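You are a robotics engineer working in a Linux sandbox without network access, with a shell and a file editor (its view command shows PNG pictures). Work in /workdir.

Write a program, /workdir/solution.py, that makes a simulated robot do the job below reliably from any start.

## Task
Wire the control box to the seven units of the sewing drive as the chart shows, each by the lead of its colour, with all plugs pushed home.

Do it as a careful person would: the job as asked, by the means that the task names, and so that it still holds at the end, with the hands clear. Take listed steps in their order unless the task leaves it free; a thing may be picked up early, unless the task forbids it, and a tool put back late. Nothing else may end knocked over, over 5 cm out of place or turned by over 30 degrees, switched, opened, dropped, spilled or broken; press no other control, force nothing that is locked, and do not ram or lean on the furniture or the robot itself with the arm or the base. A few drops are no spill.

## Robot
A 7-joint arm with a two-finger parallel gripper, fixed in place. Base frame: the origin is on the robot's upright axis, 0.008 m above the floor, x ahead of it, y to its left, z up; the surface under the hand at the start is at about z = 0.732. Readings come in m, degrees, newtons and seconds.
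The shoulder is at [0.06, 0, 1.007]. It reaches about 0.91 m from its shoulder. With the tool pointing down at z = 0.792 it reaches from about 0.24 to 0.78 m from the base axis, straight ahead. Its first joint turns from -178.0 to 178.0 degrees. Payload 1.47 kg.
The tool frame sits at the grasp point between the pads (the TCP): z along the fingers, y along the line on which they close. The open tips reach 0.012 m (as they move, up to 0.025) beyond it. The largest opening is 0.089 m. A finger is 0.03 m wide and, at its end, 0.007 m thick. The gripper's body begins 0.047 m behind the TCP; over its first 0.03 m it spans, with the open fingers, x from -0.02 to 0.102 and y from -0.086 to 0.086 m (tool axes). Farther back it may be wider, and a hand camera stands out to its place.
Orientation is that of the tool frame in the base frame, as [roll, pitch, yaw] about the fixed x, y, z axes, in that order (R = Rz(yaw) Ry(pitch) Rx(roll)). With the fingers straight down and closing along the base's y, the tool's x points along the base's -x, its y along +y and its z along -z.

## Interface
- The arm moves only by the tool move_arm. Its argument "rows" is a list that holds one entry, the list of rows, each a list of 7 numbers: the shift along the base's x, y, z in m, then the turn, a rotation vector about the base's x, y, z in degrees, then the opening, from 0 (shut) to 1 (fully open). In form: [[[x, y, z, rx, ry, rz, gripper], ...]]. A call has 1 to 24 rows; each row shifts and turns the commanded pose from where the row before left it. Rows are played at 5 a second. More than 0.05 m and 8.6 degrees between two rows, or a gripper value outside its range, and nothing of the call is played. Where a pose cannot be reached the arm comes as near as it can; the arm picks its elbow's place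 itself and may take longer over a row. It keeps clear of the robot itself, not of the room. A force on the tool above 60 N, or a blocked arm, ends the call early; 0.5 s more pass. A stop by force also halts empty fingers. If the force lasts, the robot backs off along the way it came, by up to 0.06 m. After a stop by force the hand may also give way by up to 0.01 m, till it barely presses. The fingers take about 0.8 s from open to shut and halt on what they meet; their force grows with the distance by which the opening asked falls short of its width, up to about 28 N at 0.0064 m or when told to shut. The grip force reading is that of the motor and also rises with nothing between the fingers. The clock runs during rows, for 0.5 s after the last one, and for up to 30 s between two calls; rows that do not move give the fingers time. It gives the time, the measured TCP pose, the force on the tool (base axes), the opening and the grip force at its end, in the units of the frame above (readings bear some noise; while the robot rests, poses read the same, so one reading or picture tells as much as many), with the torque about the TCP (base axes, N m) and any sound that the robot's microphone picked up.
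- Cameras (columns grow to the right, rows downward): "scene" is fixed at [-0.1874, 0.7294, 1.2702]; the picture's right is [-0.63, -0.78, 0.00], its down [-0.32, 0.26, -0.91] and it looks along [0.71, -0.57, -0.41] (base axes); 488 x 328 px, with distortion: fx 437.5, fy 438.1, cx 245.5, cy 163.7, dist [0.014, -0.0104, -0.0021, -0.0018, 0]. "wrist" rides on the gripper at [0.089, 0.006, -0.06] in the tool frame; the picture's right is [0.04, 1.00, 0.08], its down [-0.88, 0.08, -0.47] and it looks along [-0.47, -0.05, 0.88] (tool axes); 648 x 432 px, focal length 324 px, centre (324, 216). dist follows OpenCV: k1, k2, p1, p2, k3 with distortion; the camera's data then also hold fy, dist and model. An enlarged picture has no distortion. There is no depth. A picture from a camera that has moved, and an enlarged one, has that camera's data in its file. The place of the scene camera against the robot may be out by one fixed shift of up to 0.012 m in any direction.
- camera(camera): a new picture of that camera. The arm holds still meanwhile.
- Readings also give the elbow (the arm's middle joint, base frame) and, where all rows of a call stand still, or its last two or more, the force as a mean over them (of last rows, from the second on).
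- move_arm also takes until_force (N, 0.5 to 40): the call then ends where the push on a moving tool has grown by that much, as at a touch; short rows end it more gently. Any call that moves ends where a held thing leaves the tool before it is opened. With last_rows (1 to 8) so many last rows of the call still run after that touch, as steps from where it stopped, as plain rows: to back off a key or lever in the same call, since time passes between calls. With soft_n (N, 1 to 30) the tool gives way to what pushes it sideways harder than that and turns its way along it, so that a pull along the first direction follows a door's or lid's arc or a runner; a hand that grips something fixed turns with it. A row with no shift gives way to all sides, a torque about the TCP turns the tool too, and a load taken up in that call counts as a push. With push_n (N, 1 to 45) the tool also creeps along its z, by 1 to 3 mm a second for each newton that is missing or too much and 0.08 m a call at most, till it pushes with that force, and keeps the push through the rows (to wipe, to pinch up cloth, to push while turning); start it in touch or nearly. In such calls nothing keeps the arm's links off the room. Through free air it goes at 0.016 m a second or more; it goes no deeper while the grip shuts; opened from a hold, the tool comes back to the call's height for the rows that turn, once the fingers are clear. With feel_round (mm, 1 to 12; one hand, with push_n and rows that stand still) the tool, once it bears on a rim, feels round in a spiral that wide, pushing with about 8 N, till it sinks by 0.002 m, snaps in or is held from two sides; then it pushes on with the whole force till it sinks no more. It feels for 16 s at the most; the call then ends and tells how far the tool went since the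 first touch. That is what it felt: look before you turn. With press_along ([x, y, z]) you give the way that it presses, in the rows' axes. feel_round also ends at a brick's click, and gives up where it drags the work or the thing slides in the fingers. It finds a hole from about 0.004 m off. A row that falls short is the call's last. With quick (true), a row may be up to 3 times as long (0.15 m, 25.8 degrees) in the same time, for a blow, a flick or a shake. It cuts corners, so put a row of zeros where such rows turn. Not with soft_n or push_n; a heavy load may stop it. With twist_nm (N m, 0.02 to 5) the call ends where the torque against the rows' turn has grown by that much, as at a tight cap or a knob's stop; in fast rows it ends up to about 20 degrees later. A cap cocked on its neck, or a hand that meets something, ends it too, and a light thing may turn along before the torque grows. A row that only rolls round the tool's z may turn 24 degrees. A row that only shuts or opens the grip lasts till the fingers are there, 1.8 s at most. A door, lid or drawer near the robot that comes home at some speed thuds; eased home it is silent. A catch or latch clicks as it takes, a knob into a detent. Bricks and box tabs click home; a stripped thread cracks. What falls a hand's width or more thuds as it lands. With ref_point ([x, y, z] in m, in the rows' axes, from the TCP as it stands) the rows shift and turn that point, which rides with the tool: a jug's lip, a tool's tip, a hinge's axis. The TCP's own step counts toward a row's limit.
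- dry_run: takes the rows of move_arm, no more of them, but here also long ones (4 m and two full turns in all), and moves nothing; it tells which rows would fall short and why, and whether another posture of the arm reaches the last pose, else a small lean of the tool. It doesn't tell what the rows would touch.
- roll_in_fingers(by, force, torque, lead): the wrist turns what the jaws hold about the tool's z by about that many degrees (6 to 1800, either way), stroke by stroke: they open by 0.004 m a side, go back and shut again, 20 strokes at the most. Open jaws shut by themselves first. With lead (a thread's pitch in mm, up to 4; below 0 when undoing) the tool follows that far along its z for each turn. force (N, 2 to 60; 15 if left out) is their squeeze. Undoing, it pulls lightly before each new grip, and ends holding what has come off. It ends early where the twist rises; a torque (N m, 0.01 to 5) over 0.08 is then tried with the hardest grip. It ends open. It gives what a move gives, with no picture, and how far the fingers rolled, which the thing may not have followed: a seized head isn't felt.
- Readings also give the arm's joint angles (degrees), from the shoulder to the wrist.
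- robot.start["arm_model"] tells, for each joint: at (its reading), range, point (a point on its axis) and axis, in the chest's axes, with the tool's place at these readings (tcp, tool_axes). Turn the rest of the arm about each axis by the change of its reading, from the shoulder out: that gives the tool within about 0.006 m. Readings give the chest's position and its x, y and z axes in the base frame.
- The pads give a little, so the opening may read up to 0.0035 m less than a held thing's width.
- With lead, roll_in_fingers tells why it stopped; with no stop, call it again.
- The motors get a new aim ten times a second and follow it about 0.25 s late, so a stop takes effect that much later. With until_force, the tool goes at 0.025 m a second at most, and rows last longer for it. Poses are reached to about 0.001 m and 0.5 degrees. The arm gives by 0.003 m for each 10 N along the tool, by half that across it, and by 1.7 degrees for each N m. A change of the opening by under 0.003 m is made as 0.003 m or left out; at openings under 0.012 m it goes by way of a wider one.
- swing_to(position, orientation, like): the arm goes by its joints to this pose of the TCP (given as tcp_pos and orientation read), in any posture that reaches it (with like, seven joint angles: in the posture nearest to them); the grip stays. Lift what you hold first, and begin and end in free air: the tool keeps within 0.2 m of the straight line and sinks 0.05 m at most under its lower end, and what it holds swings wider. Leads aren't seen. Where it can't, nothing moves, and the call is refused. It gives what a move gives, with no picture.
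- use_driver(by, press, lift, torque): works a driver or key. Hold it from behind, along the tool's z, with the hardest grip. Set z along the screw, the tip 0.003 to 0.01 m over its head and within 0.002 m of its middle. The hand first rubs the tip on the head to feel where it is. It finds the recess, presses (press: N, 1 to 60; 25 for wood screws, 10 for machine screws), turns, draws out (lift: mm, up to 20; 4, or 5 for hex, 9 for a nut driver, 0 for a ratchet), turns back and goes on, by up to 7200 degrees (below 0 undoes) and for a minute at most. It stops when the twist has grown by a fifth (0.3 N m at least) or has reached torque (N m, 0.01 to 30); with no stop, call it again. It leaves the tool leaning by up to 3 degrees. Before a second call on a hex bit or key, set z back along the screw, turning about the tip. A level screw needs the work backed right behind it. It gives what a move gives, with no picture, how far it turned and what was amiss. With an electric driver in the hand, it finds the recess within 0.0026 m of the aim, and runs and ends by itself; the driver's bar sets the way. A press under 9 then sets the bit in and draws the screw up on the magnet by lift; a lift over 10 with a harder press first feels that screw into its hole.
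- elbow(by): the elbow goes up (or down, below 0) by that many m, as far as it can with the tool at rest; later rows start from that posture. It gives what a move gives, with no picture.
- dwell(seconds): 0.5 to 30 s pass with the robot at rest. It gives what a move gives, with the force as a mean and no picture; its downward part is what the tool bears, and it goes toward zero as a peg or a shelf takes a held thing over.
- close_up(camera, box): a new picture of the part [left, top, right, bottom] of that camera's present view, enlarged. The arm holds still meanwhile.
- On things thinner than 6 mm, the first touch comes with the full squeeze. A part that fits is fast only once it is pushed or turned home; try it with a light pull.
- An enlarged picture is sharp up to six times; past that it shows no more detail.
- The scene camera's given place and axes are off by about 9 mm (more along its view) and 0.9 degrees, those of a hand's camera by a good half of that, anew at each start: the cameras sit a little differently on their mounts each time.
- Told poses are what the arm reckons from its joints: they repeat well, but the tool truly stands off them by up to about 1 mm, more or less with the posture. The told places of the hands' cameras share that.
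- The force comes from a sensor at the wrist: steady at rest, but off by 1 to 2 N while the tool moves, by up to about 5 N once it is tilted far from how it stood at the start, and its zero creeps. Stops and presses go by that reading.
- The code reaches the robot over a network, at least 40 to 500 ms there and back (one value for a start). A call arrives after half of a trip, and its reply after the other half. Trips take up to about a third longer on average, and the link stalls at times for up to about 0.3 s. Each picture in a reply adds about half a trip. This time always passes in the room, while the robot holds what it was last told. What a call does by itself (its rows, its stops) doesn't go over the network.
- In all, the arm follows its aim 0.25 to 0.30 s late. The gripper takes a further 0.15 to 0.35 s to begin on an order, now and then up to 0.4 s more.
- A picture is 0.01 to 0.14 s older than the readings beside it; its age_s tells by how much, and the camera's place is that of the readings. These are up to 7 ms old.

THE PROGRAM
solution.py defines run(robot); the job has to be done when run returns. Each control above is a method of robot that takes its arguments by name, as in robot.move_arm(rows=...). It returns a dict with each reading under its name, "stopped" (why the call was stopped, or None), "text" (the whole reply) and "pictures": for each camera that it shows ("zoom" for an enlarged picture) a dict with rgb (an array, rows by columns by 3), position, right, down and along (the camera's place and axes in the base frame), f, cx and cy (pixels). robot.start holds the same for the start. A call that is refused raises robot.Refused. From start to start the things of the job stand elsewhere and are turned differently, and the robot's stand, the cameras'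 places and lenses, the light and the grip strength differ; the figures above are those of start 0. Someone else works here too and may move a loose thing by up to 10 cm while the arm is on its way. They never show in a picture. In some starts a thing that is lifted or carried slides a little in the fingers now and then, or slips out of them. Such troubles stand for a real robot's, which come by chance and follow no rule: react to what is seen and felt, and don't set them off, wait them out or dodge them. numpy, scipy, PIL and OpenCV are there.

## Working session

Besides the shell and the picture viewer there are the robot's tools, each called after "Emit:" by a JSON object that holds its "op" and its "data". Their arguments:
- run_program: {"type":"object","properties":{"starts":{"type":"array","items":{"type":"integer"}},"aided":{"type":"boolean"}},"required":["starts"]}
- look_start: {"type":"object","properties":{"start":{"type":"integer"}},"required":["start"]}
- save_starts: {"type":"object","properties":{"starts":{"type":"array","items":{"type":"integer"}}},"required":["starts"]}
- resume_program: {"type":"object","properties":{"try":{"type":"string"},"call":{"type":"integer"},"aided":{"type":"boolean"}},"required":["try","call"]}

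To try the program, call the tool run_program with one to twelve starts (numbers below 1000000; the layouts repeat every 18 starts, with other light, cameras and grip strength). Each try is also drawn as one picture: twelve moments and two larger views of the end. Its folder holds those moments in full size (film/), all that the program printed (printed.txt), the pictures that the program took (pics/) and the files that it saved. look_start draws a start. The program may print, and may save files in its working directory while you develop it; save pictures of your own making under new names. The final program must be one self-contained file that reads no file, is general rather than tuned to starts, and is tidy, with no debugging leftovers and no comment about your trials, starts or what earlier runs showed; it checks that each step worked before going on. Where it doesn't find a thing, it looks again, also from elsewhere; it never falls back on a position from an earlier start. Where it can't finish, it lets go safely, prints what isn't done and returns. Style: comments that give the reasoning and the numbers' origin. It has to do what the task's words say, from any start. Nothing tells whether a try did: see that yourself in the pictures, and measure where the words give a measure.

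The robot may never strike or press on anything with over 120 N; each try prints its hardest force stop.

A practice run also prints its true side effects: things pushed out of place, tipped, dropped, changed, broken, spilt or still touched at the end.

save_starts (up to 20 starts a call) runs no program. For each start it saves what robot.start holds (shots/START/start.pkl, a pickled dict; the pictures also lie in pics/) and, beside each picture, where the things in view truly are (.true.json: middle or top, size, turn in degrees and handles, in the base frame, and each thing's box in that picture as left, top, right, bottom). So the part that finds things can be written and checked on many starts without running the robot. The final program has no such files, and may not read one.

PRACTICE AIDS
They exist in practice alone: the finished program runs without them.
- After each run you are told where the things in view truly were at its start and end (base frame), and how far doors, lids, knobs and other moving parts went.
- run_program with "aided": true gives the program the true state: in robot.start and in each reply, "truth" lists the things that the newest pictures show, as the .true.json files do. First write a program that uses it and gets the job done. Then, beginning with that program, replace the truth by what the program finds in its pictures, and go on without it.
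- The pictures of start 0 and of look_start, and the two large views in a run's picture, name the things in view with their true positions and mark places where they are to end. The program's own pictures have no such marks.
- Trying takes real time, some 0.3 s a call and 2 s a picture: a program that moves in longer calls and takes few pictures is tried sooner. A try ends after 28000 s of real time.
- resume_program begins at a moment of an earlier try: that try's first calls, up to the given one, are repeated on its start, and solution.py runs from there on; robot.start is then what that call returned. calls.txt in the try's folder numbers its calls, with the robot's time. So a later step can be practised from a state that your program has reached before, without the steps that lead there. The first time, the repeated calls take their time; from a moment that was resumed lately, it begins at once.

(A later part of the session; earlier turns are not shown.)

Emit:
{"op": "run_program", "data": {"starts": [0,4,12,13,11,6], "aided": true}}

```text
start 0: the program ran to its end; ended at 1999 s after 1231 calls; force stops 0; side effects: none; picture: runs/019_start0/film.png
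truly, at the start (base frame, m): blue lead middle [0.546, 0.271, 0.735]; blue plug middle [0.523, 0.527, 0.738], turned 4.0 degrees; blue plug middle [0.571, 0.018, 0.738], turned -167.0 degrees; green lead middle [0.526, 0.038, 0.735]; green plug middle [0.55, 0.294, 0.738], turned -12.0 degrees; green plug middle [0.506, -0.219, 0.738], turned 175.0 degrees; yellow lead middle [0.336, 0.111, 0.735]; yellow plug middle [0.335, 0.359, 0.738], turned 18.0 degrees; yellow plug middle [0.323, -0.125, 0.738], turned -138.0 degrees; red lead middle [0.477, 0.101, 0.737]; red plug middle [0.438, 0.344, 0.738], turned 18.0 degrees; red plug middle [0.41, -0.131, 0.738], turned 137.0 degrees; white lead middle [0.373, 0.014, 0.735]; white plug middle [0.393, 0.269, 0.738], turned -4.0 degrees; white plug middle [0.36, -0.242, 0.738], turned 178.0 degrees; orange lead middle [0.476, 0.194, 0.735]
truly, at the end (base frame, m): blue lead middle [0.52, 0.307, 0.749]; blue plug middle [0.564, 0.468, 0.776], turned -87.0 degrees; blue plug middle [0.576, 0.198, 0.776], turned -87.0 degrees; green lead middle [0.477, 0.156, 0.753]; green plug middle [0.573, 0.278, 0.776], turned -87.0 degrees; green plug middle [0.578, 0.163, 0.776], turned -87.0 degrees; yellow lead middle [0.449, 0.249, 0.752]; yellow plug middle [0.569, 0.363, 0.776], turned -88.0 degrees; yellow plug middle [0.579, 0.128, 0.775], turned -87.0 degrees; red lead middle [0.489, -0.067, 0.748]; red plug middle [0.579, 0.094, 0.776], turned -87.0 degrees; red plug middle [0.59, -0.172, 0.775], turned -87.0 degrees; white lead middle [0.479, -0.076, 0.753]; white plug middle [0.58, 0.058, 0.776], turned -86.0 degrees; white plug middle [0.593, -0.246, 0.776], turned -89.0 degrees; orange lead middle [0.455, -0.047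, 0.75]
Not done: the purple lead is not in port 7.
Not done: the purple lead is not in the unit for port 7.

start 4: the program ran to its end; ended at 3652 s after 1994 calls; force stops 5, the hardest at 90 N; side effects: none; picture: runs/019_start4/film.png
truly, at the start (base frame, m): blue lead middle [0.315, 0.451, 0.743]; blue plug middle [0.124, 0.61, 0.746], turned 72.0 degrees; blue plug middle [0.444, 0.237, 0.746], turned -159.0 degrees; green lead middle [0.428, 0.407, 0.743]; green plug middle [0.265, 0.608, 0.746], turned 39.0 degrees; green plug middle [0.588, 0.203, 0.746], turned -142.0 degrees; yellow lead middle [0.208, 0.32, 0.745]; yellow plug middle [0.039, 0.488, 0.746], turned 79.0 degrees; yellow plug middle [0.348, 0.126, 0.746], turned -106.0 degrees; red lead middle [0.329, 0.397, 0.744]; red plug middle [0.118, 0.54, 0.746], turned 58.0 degrees; red plug middle [0.502, 0.216, 0.746], turned -149.0 degrees; white lead middle [0.279, 0.159, 0.742]; white plug middle [0.13, 0.344, 0.746], turned 66.0 degrees; white plug middle [0.434, -0.012, 0.746], turned -108.0 degrees; orange lead middle [0.371, 0.328, 0.745]
truly, at the end (base frame, m): blue lead middle [0.309, 0.503, 0.762]; blue plug middle [0.24, 0.697, 0.784], turned -50.0 degrees; blue plug middle [0.407, 0.485, 0.784], turned -50.0 degrees; green lead middle [0.339, 0.392, 0.76]; green plug middle [0.357, 0.549, 0.784], turned -52.0 degrees; green plug middle [0.427, 0.457, 0.784], turned -52.0 degrees; yellow lead middle [0.278, 0.448, 0.761]; yellow plug middle [0.305, 0.616, 0.784], turned -52.0 degrees; yellow plug middle [0.45, 0.431, 0.784], turned -52.0 degrees; red lead middle [0.437, 0.158, 0.749]; red plug middle [0.419, 0.363, 0.751], turned 163.0 degrees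; red plug middle [0.525, 0.125, 0.748], turned -147.0 degrees; white lead middle [0.466, 0.087, 0.751]; white plug middle [0.346, 0.189, 0.746], turned -18.0 degrees; white plug middle [0.679, 0.134, 0.784], turned -51.0 degrees; orange lead middle [0.443, 0.308, 0.762]
Not done: the red lead is not in port 4.
Not done: the red lead is not in the unit for port 4.
Not done: the white lead is not in port 5.
Not done: the orange lead is not in port 6.

start 12: the program ran to its end; ended at 1239 s after 815 calls; force stops 0; side effects: none; picture: runs/019_start12/film.png
truly, at the start (base frame, m): blue lead middle [0.198, 0.525, 0.74]; blue plug middle [0.022, 0.712, 0.743], turned 43.0 degrees; blue plug middle [0.371, 0.335, 0.743], turned -137.0 degrees; green lead middle [0.35, 0.556, 0.74]; green plug middle [0.49, 0.363, 0.743], turned 168.0 degrees; yellow lead middle [0.184, 0.428, 0.74]; yellow plug middle [-0.011, 0.579, 0.743], turned 58.0 degrees; yellow plug middle [0.351, 0.264, 0.743], turned -84.0 degrees; red lead middle [0.283, 0.466, 0.741]; red plug middle [0.092, 0.588, 0.743], turned 95.0 degrees; red plug middle [0.455, 0.29, 0.743], turned -123.0 degrees; white lead middle [0.24, 0.301, 0.74]; white plug middle [0.077, 0.492, 0.743], turned 27.0 degrees; white plug middle [0.396, 0.105, 0.743], turned -161.0 degrees; orange lead middle [0.294, 0.498, 0.74]; orange plug middle [0.115, 0.678, 0.743], turned 62.0 degrees
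truly, at the end (base frame, m): blue lead middle [0.193, 0.62, 0.755]; blue plug middle [0.19, 0.803, 0.779], turned -51.0 degrees; blue plug middle [0.369, 0.594, 0.779], turned -50.0 degrees; green lead middle [0.314, 0.587, 0.758]; green plug middle [0.314, 0.659, 0.779], turned -50.0 degrees; green plug middle [0.391, 0.569, 0.779], turned -49.0 degrees; yellow lead middle [0.231, 0.574, 0.757]; yellow plug middle [0.259, 0.723, 0.779], turned -50.0 degrees; yellow plug middle [0.413, 0.543, 0.779], turned -49.0 degrees; red lead middle [0.432, 0.34, 0.755]; red plug middle [0.433, 0.517, 0.779], turned -50.0 degrees; red plug middle [0.605, 0.316, 0.779], turned -49.0 degrees; white lead middle [0.47, 0.304, 0.76]; white plug middle [0.455, 0.491, 0.779], turned -49.0 degrees; white plug middle [0.654, 0.258, 0.779], turned -50.0 degrees; orange lead middle [0.429, 0.331, 0.756]

start 13: the program ran to its end; ended at 1317 s after 819 calls; force stops 0; side effects: none; picture: runs/019_start13/film.png
truly, at the start (base frame, m): blue lead middle [0.212, 0.512, 0.749]; blue plug middle [0.091, 0.723, 0.752], turned 1.0 degrees; blue plug middle [0.401, 0.345, 0.752], turned -114.0 degrees; green lead middle [0.388, 0.49, 0.749]; green plug middle [0.254, 0.699, 0.752], turned 43.0 degrees; green plug middle [0.564, 0.356, 0.752], turned -79.0 degrees; yellow lead middle [0.212, 0.409, 0.75]; yellow plug middle [0.031, 0.583, 0.752], turned 38.0 degrees; yellow plug middle [0.335, 0.19, 0.752], turned -162.0 degrees; red lead middle [0.403, 0.399, 0.749]; red plug middle [0.262, 0.612, 0.752], turned 34.0 degrees; red plug middle [0.551, 0.198, 0.752], turned -125.0 degrees; white lead middle [0.307, 0.281, 0.749]; white plug middle [0.114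, 0.442, 0.752], turned 68.0 degrees; white plug middle [0.472, 0.09, 0.752], turned -125.0 degrees; orange lead middle [0.282, 0.547, 0.75]
truly, at the end (base frame, m): blue lead middle [0.163, 0.615, 0.764]; blue plug middle [0.153, 0.791, 0.789], turned -45.0 degrees; blue plug middle [0.345, 0.599, 0.789], turned -45.0 degrees; green lead middle [0.329, 0.503, 0.767]; green plug middle [0.288, 0.657, 0.789], turned -44.0 degrees; green plug middle [0.37, 0.575, 0.789], turned -45.0 degrees; yellow lead middle [0.223, 0.545, 0.77]; yellow plug middle [0.228, 0.717, 0.789], turned -45.0 degrees; yellow plug middle [0.394, 0.551, 0.789], turned -45.0 degrees; red lead middle [0.419, 0.371, 0.765]; red plug middle [0.417, 0.525, 0.789], turned -45.0 degrees; red plug middle [0.604, 0.338, 0.789], turned -46.0 degrees; white lead middle [0.467, 0.32, 0.766]; white plug middle [0.442, 0.501, 0.789], turned -45.0 degrees; white plug middle [0.657, 0.284, 0.789], turned -45.0 degrees; orange lead middle [0.4, 0.448, 0.771]

start 11: the program ran to its end; ended at 1473 s after 892 calls; force stops 0; side effects: none; picture: runs/019_start11/film.png
truly, at the start (base frame, m): blue lead middle [0.207, 0.506, 0.754]; blue plug middle [0.029, 0.656, 0.755], turned 17.0 degrees; blue plug middle [0.438, 0.424, 0.755], turned -123.0 degrees; green lead middle [0.313, 0.438, 0.754]; green plug middle [0.111, 0.593, 0.755], turned 45.0 degrees; green plug middle [0.481, 0.264, 0.755], turned -177.0 degrees; yellow lead middle [0.122, 0.358, 0.753]; yellow plug middle [-0.081, 0.471, 0.755], turned 94.0 degrees; yellow plug middle [0.288, 0.174, 0.755], turned -117.0 degrees; red lead middle [0.304, 0.433, 0.754]; red plug middle [0.165, 0.642, 0.755], turned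 55.0 degrees; red plug middle [0.448, 0.224, 0.755], turned -156.0 degrees; white lead middle [0.245, 0.256, 0.752]; white plug middle [0.036, 0.402, 0.755], turned 55.0 degrees; white plug middle [0.452, 0.107, 0.755], turned -125.0 degrees; orange lead middle [0.23, 0.481, 0.753]
truly, at the end (base frame, m): blue lead middle [0.057, 0.593, 0.768]; blue plug middle [0.025, 0.773, 0.791], turned -41.0 degrees; blue plug middle [0.234, 0.595, 0.791], turned -40.0 degrees; green lead middle [0.152, 0.516, 0.767]; green plug middle [0.17, 0.65, 0.791], turned -41.0 degrees; green plug middle [0.26, 0.573, 0.791], turned -40.0 degrees; yellow lead middle [0.15, 0.529, 0.771]; yellow plug middle [0.106, 0.705, 0.791], turned -40.0 degrees; yellow plug middle [0.286, 0.551, 0.792], turned -40.0 degrees; red lead middle [0.323, 0.381, 0.763]; red plug middle [0.309, 0.528, 0.791], turned -42.0 degrees; red plug middle [0.511, 0.356, 0.791], turned -41.0 degrees; white lead middle [0.369, 0.357, 0.774]; white plug middle [0.335, 0.507, 0.791], turned -41.0 degrees; white plug middle [0.568, 0.308, 0.791], turned -42.0 degrees; orange lead middle [0.291, 0.42, 0.767]

start 6: the program ran to its end; ended at 1573 s after 999 calls; force stops 2, the hardest at 80 N; side effects: none; picture: runs/019_start6/film.png
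truly, at the start (base frame, m): blue lead middle [0.405, 0.38, 0.743]; blue plug middle [0.299, 0.61, 0.746], turned 25.0 degrees; blue plug middle [0.579, 0.211, 0.746], turned -106.0 degrees; green lead middle [0.486, 0.4, 0.743]; green plug middle [0.352, 0.601, 0.746], turned 14.0 degrees; green plug middle [0.62, 0.203, 0.746], turned -175.0 degrees; yellow lead middle [0.29, 0.378, 0.745]; yellow plug middle [0.131, 0.579, 0.746], turned 44.0 degrees; yellow plug middle [0.434, 0.165, 0.747], turned -152.0 degrees; red lead middle [0.398, 0.306, 0.744]; red plug middle [0.612, 0.175, 0.746], turned -110.0 degrees; white lead middle [0.451, 0.19, 0.745]; white plug middle [0.238, 0.323, 0.746], turned 53.0 degrees; white plug middle [0.671, 0.089, 0.746], turned -91.0 degrees; orange lead middle [0.377, 0.409, 0.746]; orange plug middle [0.238, 0.618, 0.746], turned 43.0 degrees
truly, at the end (base frame, m): blue lead middle [0.308, 0.513, 0.76]; blue plug middle [0.306, 0.7, 0.782], turned -50.0 degrees; blue plug middle [0.478, 0.487, 0.782], turned -51.0 degrees; green lead middle [0.368, 0.426, 0.758]; green plug middle [0.425, 0.553, 0.783], turned -51.0 degrees; green plug middle [0.5, 0.461, 0.782], turned -51.0 degrees; yellow lead middle [0.347, 0.453, 0.761]; yellow plug middle [0.372, 0.619, 0.783], turned -51.0 degrees; yellow plug middle [0.521, 0.435, 0.783], turned -51.0 degrees; red lead middle [0.543, 0.222, 0.761]; red plug middle [0.54, 0.408, 0.783], turned -52.0 degrees; red plug middle [0.707, 0.201, 0.782], turned -50.0 degrees; white lead middle [0.576, 0.195, 0.76]; white plug middle [0.561, 0.382, 0.782], turned -51.0 degrees; white plug middle [0.754, 0.143, 0.783], turned -51.0 degrees; orange lead middle [0.514, 0.248, 0.758]
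```

```bash
cd /workdir && ls && wc -l src/*.py && ls runs | tail -20
```

```text
ba0.py
build.sh
cal0.npy
data
dev.py
e1.py
e2.py
e3.py
e4.py
e5.py
e6.py
e7.py
e8.py
e9.py
kin.py
mk.sh
mont.py
pics
runs
shots
solution.py
src
start0
t1.py
t10.py
t11.py
t12.py
t13.py
t14.py
t15.py
t16.py
t17.py
t18.py
t2.py
t3.py
t4.py
t5.py
t6.py
t7.py
t8.py
t9.py
t_rough.py
util.py
v
xlib.py
  101 src/a_head.py
  177 src/b_arm.py
  121 src/c_marks.py
  255 src/d_survey.py
  182 src/e_leads.py
   90 src/f_grasp.py
  349 src/g_job.py
   16 src/z_dev.py
 1291 total
015_start8
016_start10
016_start11
016_start12
016_start13
016_start14
016_start15
016_start16
016_start17
016_start9
017_start12
018_start0
018_start4
018_start9
019_start0
019_start11
019_start12
019_start13
019_start4
019_start6
```

```bash
cd /workdir && cat src/a_head.py src/b_arm.py
```

```text
import cv2
import numpy as np
from scipy import ndimage
from scipy.optimize import least_squares, linear_sum_assignment, minimize
from scipy.spatial.transform import Rotation

UP = np.array([0.0, 0.0, 1.0])
UPRIGHT = np.zeros(3)


def unit(v):
    return np.asarray(v, float) / np.linalg.norm(v)


def heading(degrees):
    """The level unit vector with this bearing from the base's x."""
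    return np.array([np.cos(np.radians(degrees)), np.sin(np.radians(degrees)), 0.0])


def bearing(v):
    return float(np.degrees(np.arctan2(v[1], v[0])))


def wrap(degrees):
    return (degrees + 180.0) % 360.0 - 180.0


def turn(axis, degrees):
    return Rotation.from_rotvec(np.asarray(axis, float) * degrees, degrees=True).as_matrix()


def hand_axes(side, lean=UPRIGHT):
    """Tool axes with the camera's side (tool x) at this bearing and the fingers down, but for a lean.

    The lean is a rotation vector in degrees, in axes that are turned to that bearing.
    """
    return turn(UP, side) @ turn(lean, 1.0) @ np.diag([1.0, -1.0, -1.0])


def leaning(pitch, roll=0.0):
    """The lean that points the fingers toward the camera's side by `pitch`, then to the left of that by `roll`."""
    return Rotation.from_euler("yx", [-pitch, roll], degrees=True).as_rotvec(degrees=True)


def disc(radius):
    size = 2 * int(round(radius)) + 1
    return cv2.getStructuringElement(cv2.MORPH_ELLIPSE, (size, size))


class View:
    """A picture with its pinhole camera. Pixel centres lie at half numbers."""

    def __init__(self, picture, fix=None):
        self.rgb = picture["rgb"]
        self.f, self.centre = picture["f"], np.array([picture["cx"], picture["cy"]])
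        self.size = np.array(self.rgb.shape[1::-1])
        self.told_place = np.array(picture["position"], float)
        told = np.stack([picture[k] for k in ("right", "down", "along")], 1)
        self.told_axes = Rotation.from_matrix(told).as_matrix()
        self.correct(np.zeros(6) if fix is None else fix)

    def correct(self, fix):
        """Apply the mount's error: a shift and a rotation vector in the camera's own axes."""
        self.place = self.told_place + self.told_axes @ fix[:3]
        self.axes = self.told_axes @ Rotation.from_rotvec(fix[3:]).as_matrix()
        return self

    def pixel(self, points):
        local = (np.asarray(points) - self.place) @ self.axes
        return self.centre + self.f * local[..., :2] / np.maximum(local[..., 2:], 1e-3)

    def shows(self, points, margin=0):
        px = self.pixel(points)
        return np.all((px >= margin) & (px <= self.size - margin), axis=-1)

    def ray(self, pixels):
        flat = (np.asarray(pixels, float) - self.centre) / self.f
        rays = np.concatenate([flat, np.ones_like(flat[..., :1])], -1) @ self.axes.T
        return rays / np.linalg.norm(rays, axis=-1, keepdims=True)

    def on_plane(self, pixels, point, normal=UP):
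        rays = self.ray(pixels)
        return self.place + rays * (((point - self.place) @ normal) / (rays @ normal))[..., None]

    def sample(self, points, image=None):
        """The picture (or an image of its size) at a two-dimensional array of points."""
        px = (self.pixel(points) - 0.5).astype(np.float32)
        image = self.rgb if image is None else image
        return cv2.remap(image, px[..., 0], px[..., 1], cv2.INTER_LINEAR, borderMode=cv2.BORDER_REPLICATE)


def triangulate(sightings):
    """The point nearest to the rays through (view, pixel) pairs."""
    lhs, rhs = np.zeros((3, 3)), np.zeros(3)
    for view, pixel in sightings:
        ray = view.ray(pixel)
        across = np.eye(3) - np.outer(ray, ray)
        lhs += across
        rhs += across @ view.place
    return np.linalg.solve(lhs, rhs)


FULL_OPENING = 0.0888


class Arm:
    """Moves the tool to absolute poses and takes pictures with the hand's camera.

    A pose is a place, the bearing of the camera's side of the hand, and a lean (see hand_axes).
    The wrist's last joint reads about the place's bearing less that side, so keeping the two
    within half a turn of each other keeps the joint in its range.
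    """

    def __init__(self, robot):
        self.robot, self.reading = robot, robot.start
        self.aim, self.aim_axes = self.place, self.axes
        self.rests, self.tare, self.heard = 3, np.zeros(3), ""
        self.opening, self.engaged = FULL_OPENING, False
        self.side = bearing(self.axes[:, 0]) % 360.0 - (360.0 if self.reading["joint angles"][6] > 0 else 0.0)
        self.lean = UPRIGHT
        self.fix = np.zeros(6)
        self.first_view = View(robot.start["pictures"]["wrist"])
        self.told_mount = self.axes.T @ (self.first_view.told_place - self.place), self.axes.T @ self.first_view.told_axes
        model = robot.start["arm_model"]
        _, shoulder, _, elbow, wrist = np.array(model["point"][:5])
        self.shoulder = shoulder + robot.start["chest position"]
        self.span = np.linalg.norm(elbow - shoulder) + np.linalg.norm(wrist - elbow)
        hand = np.array(model["tool_axes"]) @ (model["tcp"] - wrist)
        self.hand_aside, self.hand_length = np.hypot(*hand[:2]), hand[2]

    @property
    def place(self):
        return np.array(self.reading["tcp_pos"], float)

    @property
    def axes(self):
        return Rotation.from_euler("xyz", self.reading["orientation"], degrees=True).as_matrix()

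    @property
    def force(self):
        return np.array(self.reading.get("mean force", self.reading["contact_force"]), float) - self.tare

    @property
    def width(self):
        return self.reading["grip_width"]

    @property
    def mount(self):
        """The camera's place and axes in the tool frame."""
        place, axes = self.told_mount
        return place + axes @ self.fix[:3], axes @ Rotation.from_rotvec(self.fix[3:]).as_matrix()

    def spare_reach(self, place, axes):
        """How far the arm is from fully stretched at this pose. The wrist's crank can point at the shoulder."""
        x, y, z = axes.T @ (place - self.shoulder)
        return self.span - np.hypot(np.hypot(x, y) - self.hand_aside, z - self.hand_length)

    def play(self, rows, **options):
        grip = min(1.0, self.opening / FULL_OPENING)
        self.reading = self.robot.move_arm(rows=[[[*map(float, row), grip] for row in rows]], **options)
        self.heard += str(self.reading.get("heard") or "")
        trace("mv", self.reading, options)  # DEV
        return self.reading

    def move(self, place, side=None, lean=None, opening=None, step=0.04, **options):
        """Go there in a straight line. Returns whether it got there without being stopped."""
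        place = np.array(place, float)
        side = self.side if side is None else bearing(place) + wrap(side - bearing(place))
        lean = self.lean if lean is None else np.array(lean, float)
        self.opening = self.opening if opening is None else opening
        swing = abs(side - self.side) + np.linalg.norm(lean - self.lean)
        count = int(max(1, np.ceil(np.linalg.norm(place - self.aim) / step), np.ceil(swing / 7.0)))
        poses = np.linspace([*self.aim, self.side, *self.lean], [*place, side, *lean], count + 1)[1:]
        for first in range(0, count, 22):
            part = poses[first:first + 22]
            start, rows = np.array([*self.aim, self.side, *self.lean]), []
            for pose in part:
                swing = Rotation.from_matrix(hand_axes(pose[3], pose[4:]) @ self.aim_axes.T).as_rotvec(degrees=True)
                swing *= 8.5 / max(8.5, np.linalg.norm(swing))   # the most that a row may turn
                rows.append([*(pose[:3] - self.aim), *swing])
                self.aim, self.aim_axes, self.side, self.lean = pose[:3], turn(swing, 1.0) @ self.aim_axes, pose[3], pose[4:]
            self.play(rows + [[0] * 6], **options)
            if self.reading["stopped"] or any("out of reach" in key for key in self.reading):
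                self.note_stop(start, part[-1])
                return False
        if np.linalg.norm(self.force) < 2.0 and not self.engaged:
            # At rest in free air the tool stands at its aim but for a scatter of half a millimetre.
            self.rests = min(self.rests + 1, 5) if np.linalg.norm(self.place - self.aim) < 0.003 else 1
            self.aim = self.aim + (self.place - self.aim) / self.rests
            error = Rotation.from_matrix(self.axes @ self.aim_axes.T).as_rotvec()
            self.aim_axes = Rotation.from_rotvec(error / self.rests).as_matrix() @ self.aim_axes
        return True

    def note_stop(self, start, end):
        """After a stop the robot's aim lies on the line of the rows, as far along as the tool got."""
        line = end - start
        share = np.clip((self.place - start[:3]) @ line[:3] / max(line[:3] @ line[:3], 1e-9), 0.0, 1.0)
        pose = start + share * line
        self.aim, self.side, self.lean, self.rests = pose[:3], pose[3], pose[4:], 0
        if np.abs(line[3:]).max() > 0.5 or np.linalg.norm(self.aim - self.place) > 0.005:
            self.note_pose()

    def note_pose(self):
        """Take the tool's pose as the aim, after a move that the robot has cut short or steered by itself."""
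        self.aim, self.aim_axes, self.rests = self.place, self.axes, 0
        self.side += wrap(bearing((self.axes @ hand_axes(0, self.lean).T)[:, 0]) - self.side)
        self.lean = Rotation.from_matrix(turn(UP, -self.side) @ self.axes @ hand_axes(0)).as_rotvec(degrees=True)

    def shift(self, by, **options):
        return self.move(self.aim + by, **options)

    def grip(self, opening):
        self.opening = opening
        self.play([[0] * 6] * 2)

    def zero_force(self):
        self.tare = self.tare + self.force

    def ease(self):
        """Give way till the hand bears on nothing. Arm and grip yield about 0.4 mm for each newton."""
        for _ in range(4):
            if np.linalg.norm(self.force) < 2.0:
                break
            self.play([[*(self.force * 0.00033), 0, 0, 0], [0] * 6])
        self.aim, self.rests = self.place, 0

    def relax(self):
        """Bring the elbow back over the shoulder. It wanders sideways in long moves, toward the joints' limits."""
        joints, round_base = self.reading["joint angles"], bearing(self.aim)
        if abs(joints[2]) > 30 or abs(joints[4]) > 60:
            try:
                self.reading = self.robot.swing_to(
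                    position=self.aim.tolist(), orientation=Rotation.from_matrix(self.aim_axes).as_euler("xyz", degrees=True).tolist(),
                    like=[round_base, 0, 0, joints[3], 0, 60, round_base - self.side])
                trace("swing", self.reading)  # DEV
            except self.robot.Refused:
                self.reading = self.robot.elbow(by=0.2)
                trace("elbow", self.reading)  # DEV
            self.play([[0] * 6])

    def travel(self, place, side=None, lean=None, opening=None):
        """A long move through free air, with nothing in the hand."""
        for _ in range(2):
            arrived = self.move(place, side, lean, opening)
            self.relax()
            self.zero_force()
            if arrived:
                break
        return arrived

    def aim_camera(self, target, distance, twist, pitch=None):
        """Look at a point from that distance, with the wrist turned by `twist` from the arm's own plane.

        With a pitch, the hand leans in that plane till the camera looks that far forward of straight down.
        A sideways lean would swing the elbow out, where the told poses are several times less exact.
        """
        offset, axes = self.mount
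        sight = axes @ unit((0, -0.1, 1))   # a little over the picture's middle, away from the fingers
        level = hand_axes(twist) @ sight
        tilt = 0.0 if pitch is None else pitch - np.degrees(np.arctan2(level[0], -level[2]))
        place, lean = target, heading(-90 - twist) * tilt
        for _ in range(4):
            side = bearing(place) + twist
            place = target - hand_axes(side, lean) @ (offset + sight * distance)
        return self.travel(place, side, lean)

    def look(self, target=None, zoom=1.0):
        """A picture, whole or enlarged about a point."""
        if target is None:
            return View(self.robot.camera(camera="wrist")["pictures"]["wrist"], self.fix)
        offset, axes = self.mount
        local = (self.axes @ axes).T @ (target - self.place - self.axes @ offset)
        whole = self.first_view
        size = np.round(whole.size / zoom / (3, 2)) * (3, 2)
        corner = np.clip(np.round(whole.centre + whole.f * local[:2] / local[2] - size / 2), 0, whole.size - size)
        box = [int(x) for x in (*corner, *(corner + size))]
        return View(self.robot.close_up(camera="wrist", box=box)["pictures"]["zoom"], self.fix)
```

```bash
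cd /workdir && cat src/f_grasp.py src/z_dev.py
```

```text
TIP = 0.0249      # how far the finger tips reach beyond the TCP at narrow openings
CORD = 0.0045     # a cord's thickness
SLACK = 0.42      # how far apart a lead's ends may be taken: its cord is about 0.47 long


def hand_outline(opening):
    """Points on the outside of the fingers, their knuckles and the gripper's body, in the tool frame."""
    half = opening / 2
    # Half the size along x and y, and the height over the tips.
    profile = np.array([(0.015, half + 0.007, 0), (0.015, half + 0.014, 0.012), (0.015, half + 0.014, 0.048), (0.008, 0.046, 0.06),
                        (0.008, 0.06, 0.067), (0.008, 0.06, 0.072), (0.028, 0.042, 0.072), (0.028, 0.042, 0.15)])
    x, y, height = np.concatenate([np.linspace(a, b, 8) for a, b in zip(profile, profile[1:])]).T
    return np.concatenate([np.stack([i * x, j * y, TIP - height], 1) for i in (-1, 1) for j in (-1, 1)])


class Grasp:
    """The hand with its fingers down on the bench, on either side of a point on the axis of a plug or a cord."""

    def __init__(self, bench, point, side, width, pitch=0.0, roll=0.0):
        self.bench, self.point, self.side, self.width, self.pitch, self.roll = bench, point, side, width, pitch, roll
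        self.lean = leaning(pitch, roll)
        self.axes = hand_axes(side, self.lean)
        self.way_in = turn(heading(side), roll) @ -UP
        self.opening = width + 0.007
        self.place = self.place_at(self.opening)

    def place_at(self, opening):
        """Where the TCP is when the lowest corner of the fingers, open that far, meets the bench."""
        rise = 0.015 * abs(self.axes[2, 0]) + (opening / 2 + 0.007) * abs(self.axes[2, 1])
        tips = self.point + self.way_in * (self.bench.origin[2] + rise - self.point[2]) / self.way_in[2]
        return tips - TIP * self.axes[:, 2]

    def possible(self, arm):
        """Whether the arm gets there, with the hand clear of the housings (0.081 high) and of the lamp behind them."""
        if abs(wrap(self.side - bearing(self.place))) > 168:
            return False
        if min(arm.spare_reach(self.place - self.way_in * lift, self.axes) for lift in (0, 0.04)) < 0.005:
            return False
        _, out, up = self.bench.locate(self.place + hand_outline(self.opening) @ self.axes.T).T
        return out[up < 0.083].min() > 0.002 and out.min() > -0.05

    def clutter(self, layout, colour):
        """The area in square millimetres that the fingers would come down on, or sweep up as they close."""
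        slope = np.radians(max(self.pitch, 1.0))
        heel = -0.015 * np.cos(slope)
        along = np.arange(heel - 0.002 - 0.005 * np.tan(slope), heel + min(0.032, 0.007 / np.tan(slope)), 0.001)
        aside = np.arange(0.0, self.opening / 2 + 0.0085, 0.001)
        aside = np.concatenate([aside, -aside[1:]])
        cells = layout.cells(self.point + along[:, None, None] * heading(self.side) + aside[:, None] * heading(self.side + 90))
        own = (layout.maps[colour][cells] > 0.5) & (np.abs(aside) > self.width / 2 + 0.004)
        other = sum(layer[cells] for name, layer in layout.maps.items() if name != colour) > 0.5
        return int(np.sum(own | (other & (np.abs(aside) > self.width / 2))))


def seat_pose(arm, bench, socket, shoulder, pitch):
    """The pose of the hand that has a plug home, and the reach to spare. `shoulder` is in the tool frame.

    Far sockets need a leaning hand. The grip on the plug sets the pitch; a round plug may also be rolled.
    """
    outward = np.sign(bench.locate(socket.place)[0] - bench.locate(arm.shoulder)[0])
    options = [(0, 0)] if socket.kind == "flat" else [(0, roll) for roll in range(0, 31, 5)]
    for skew, roll in options:
        side, lean = bench.facing + outward * skew, leaning(pitch, outward * roll)
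        axes = hand_axes(side, lean)
        place = socket.place - axes @ shoulder
        spare = arm.spare_reach(place, axes)
        if spare > 0.012:
            break
    return place, side, lean, spare


def plug_grasp(bench, plug, pitch=0.0, roll=0.0):
    """The grip for plugging in: the fingers end 4 mm behind the plug's shoulder, so that they stay off the face."""
    return Grasp(bench, plug.shoulder - plug.ahead * (0.004 + 0.015 * np.cos(np.radians(pitch))), plug.pointing, plug.width, pitch, roll)


def pitch_for(arm, bench, plug, socket):
    """The least pitch of the grip with which the arm reaches the socket."""
    for pitch in range(0, 61, 5):
        grasp = plug_grasp(bench, plug, pitch)
        if seat_pose(arm, bench, socket, grasp.axes.T @ (plug.shoulder - grasp.place), pitch)[3] > 0.012:
            break
    return pitch


def attitudes(pitches, most_roll):
    """Pairs of pitch and roll, the most upright first. Roll costs more, as it leaves a shallower grip."""
    return sorted(((pitch, roll) for pitch in pitches for roll in range(-most_roll, most_roll + 1, 4)), key=lambda a: abs(a[0]) + 2 * abs(a[1]))

def log(*a):  # DEV
    with open("log.txt", "a") as f:  # DEV
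        print(*[np.round(x, 4).tolist() if isinstance(x, np.ndarray) else round(float(x), 4) if isinstance(x, float) else x for x in a], file=f)  # DEV
def trace(tag, r, options=""):  # DEV
    skip = ('stopped', 'text', 'time', 'tcp_pos', 'orientation', 'contact_force', 'moment', 'grip_width', 'finger_force', 'joint angles', 'elbow', 'chest position', 'chest axes', 'truth', 'pictures', 'arm_model', "joints allow a turn about the tool's z of", 'mean force')  # DEV
    log("   ", tag, r['time'], r['tcp_pos'], r['orientation'], 'F', r['contact_force'], 'w', r['grip_width'], [round(a) for a in r['joint angles']], options or "", (r['stopped'] or '')[:50], {k: v for k, v in r.items() if k not in skip and not k.startswith('stopped')} or "")  # DEV
def dump(name, x):  # DEV
    import pickle, types  # DEV
    def conv(o):  # DEV
        if isinstance(o, (list, tuple)): return [conv(a) for a in o]  # DEV
        if isinstance(o, dict): return {k: conv(a) for k, a in o.items()}  # DEV
        if hasattr(o, "__dict__"): return {"__c": type(o).__name__, **{k: conv(a) for k, a in o.__dict__.items() if k not in ("arm", "robot")}}  # DEV
        return o  # DEV
    x = conv(x)  # DEV
    pickle.dump(x, open(name + ".pkl", "wb"))  # DEV
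```

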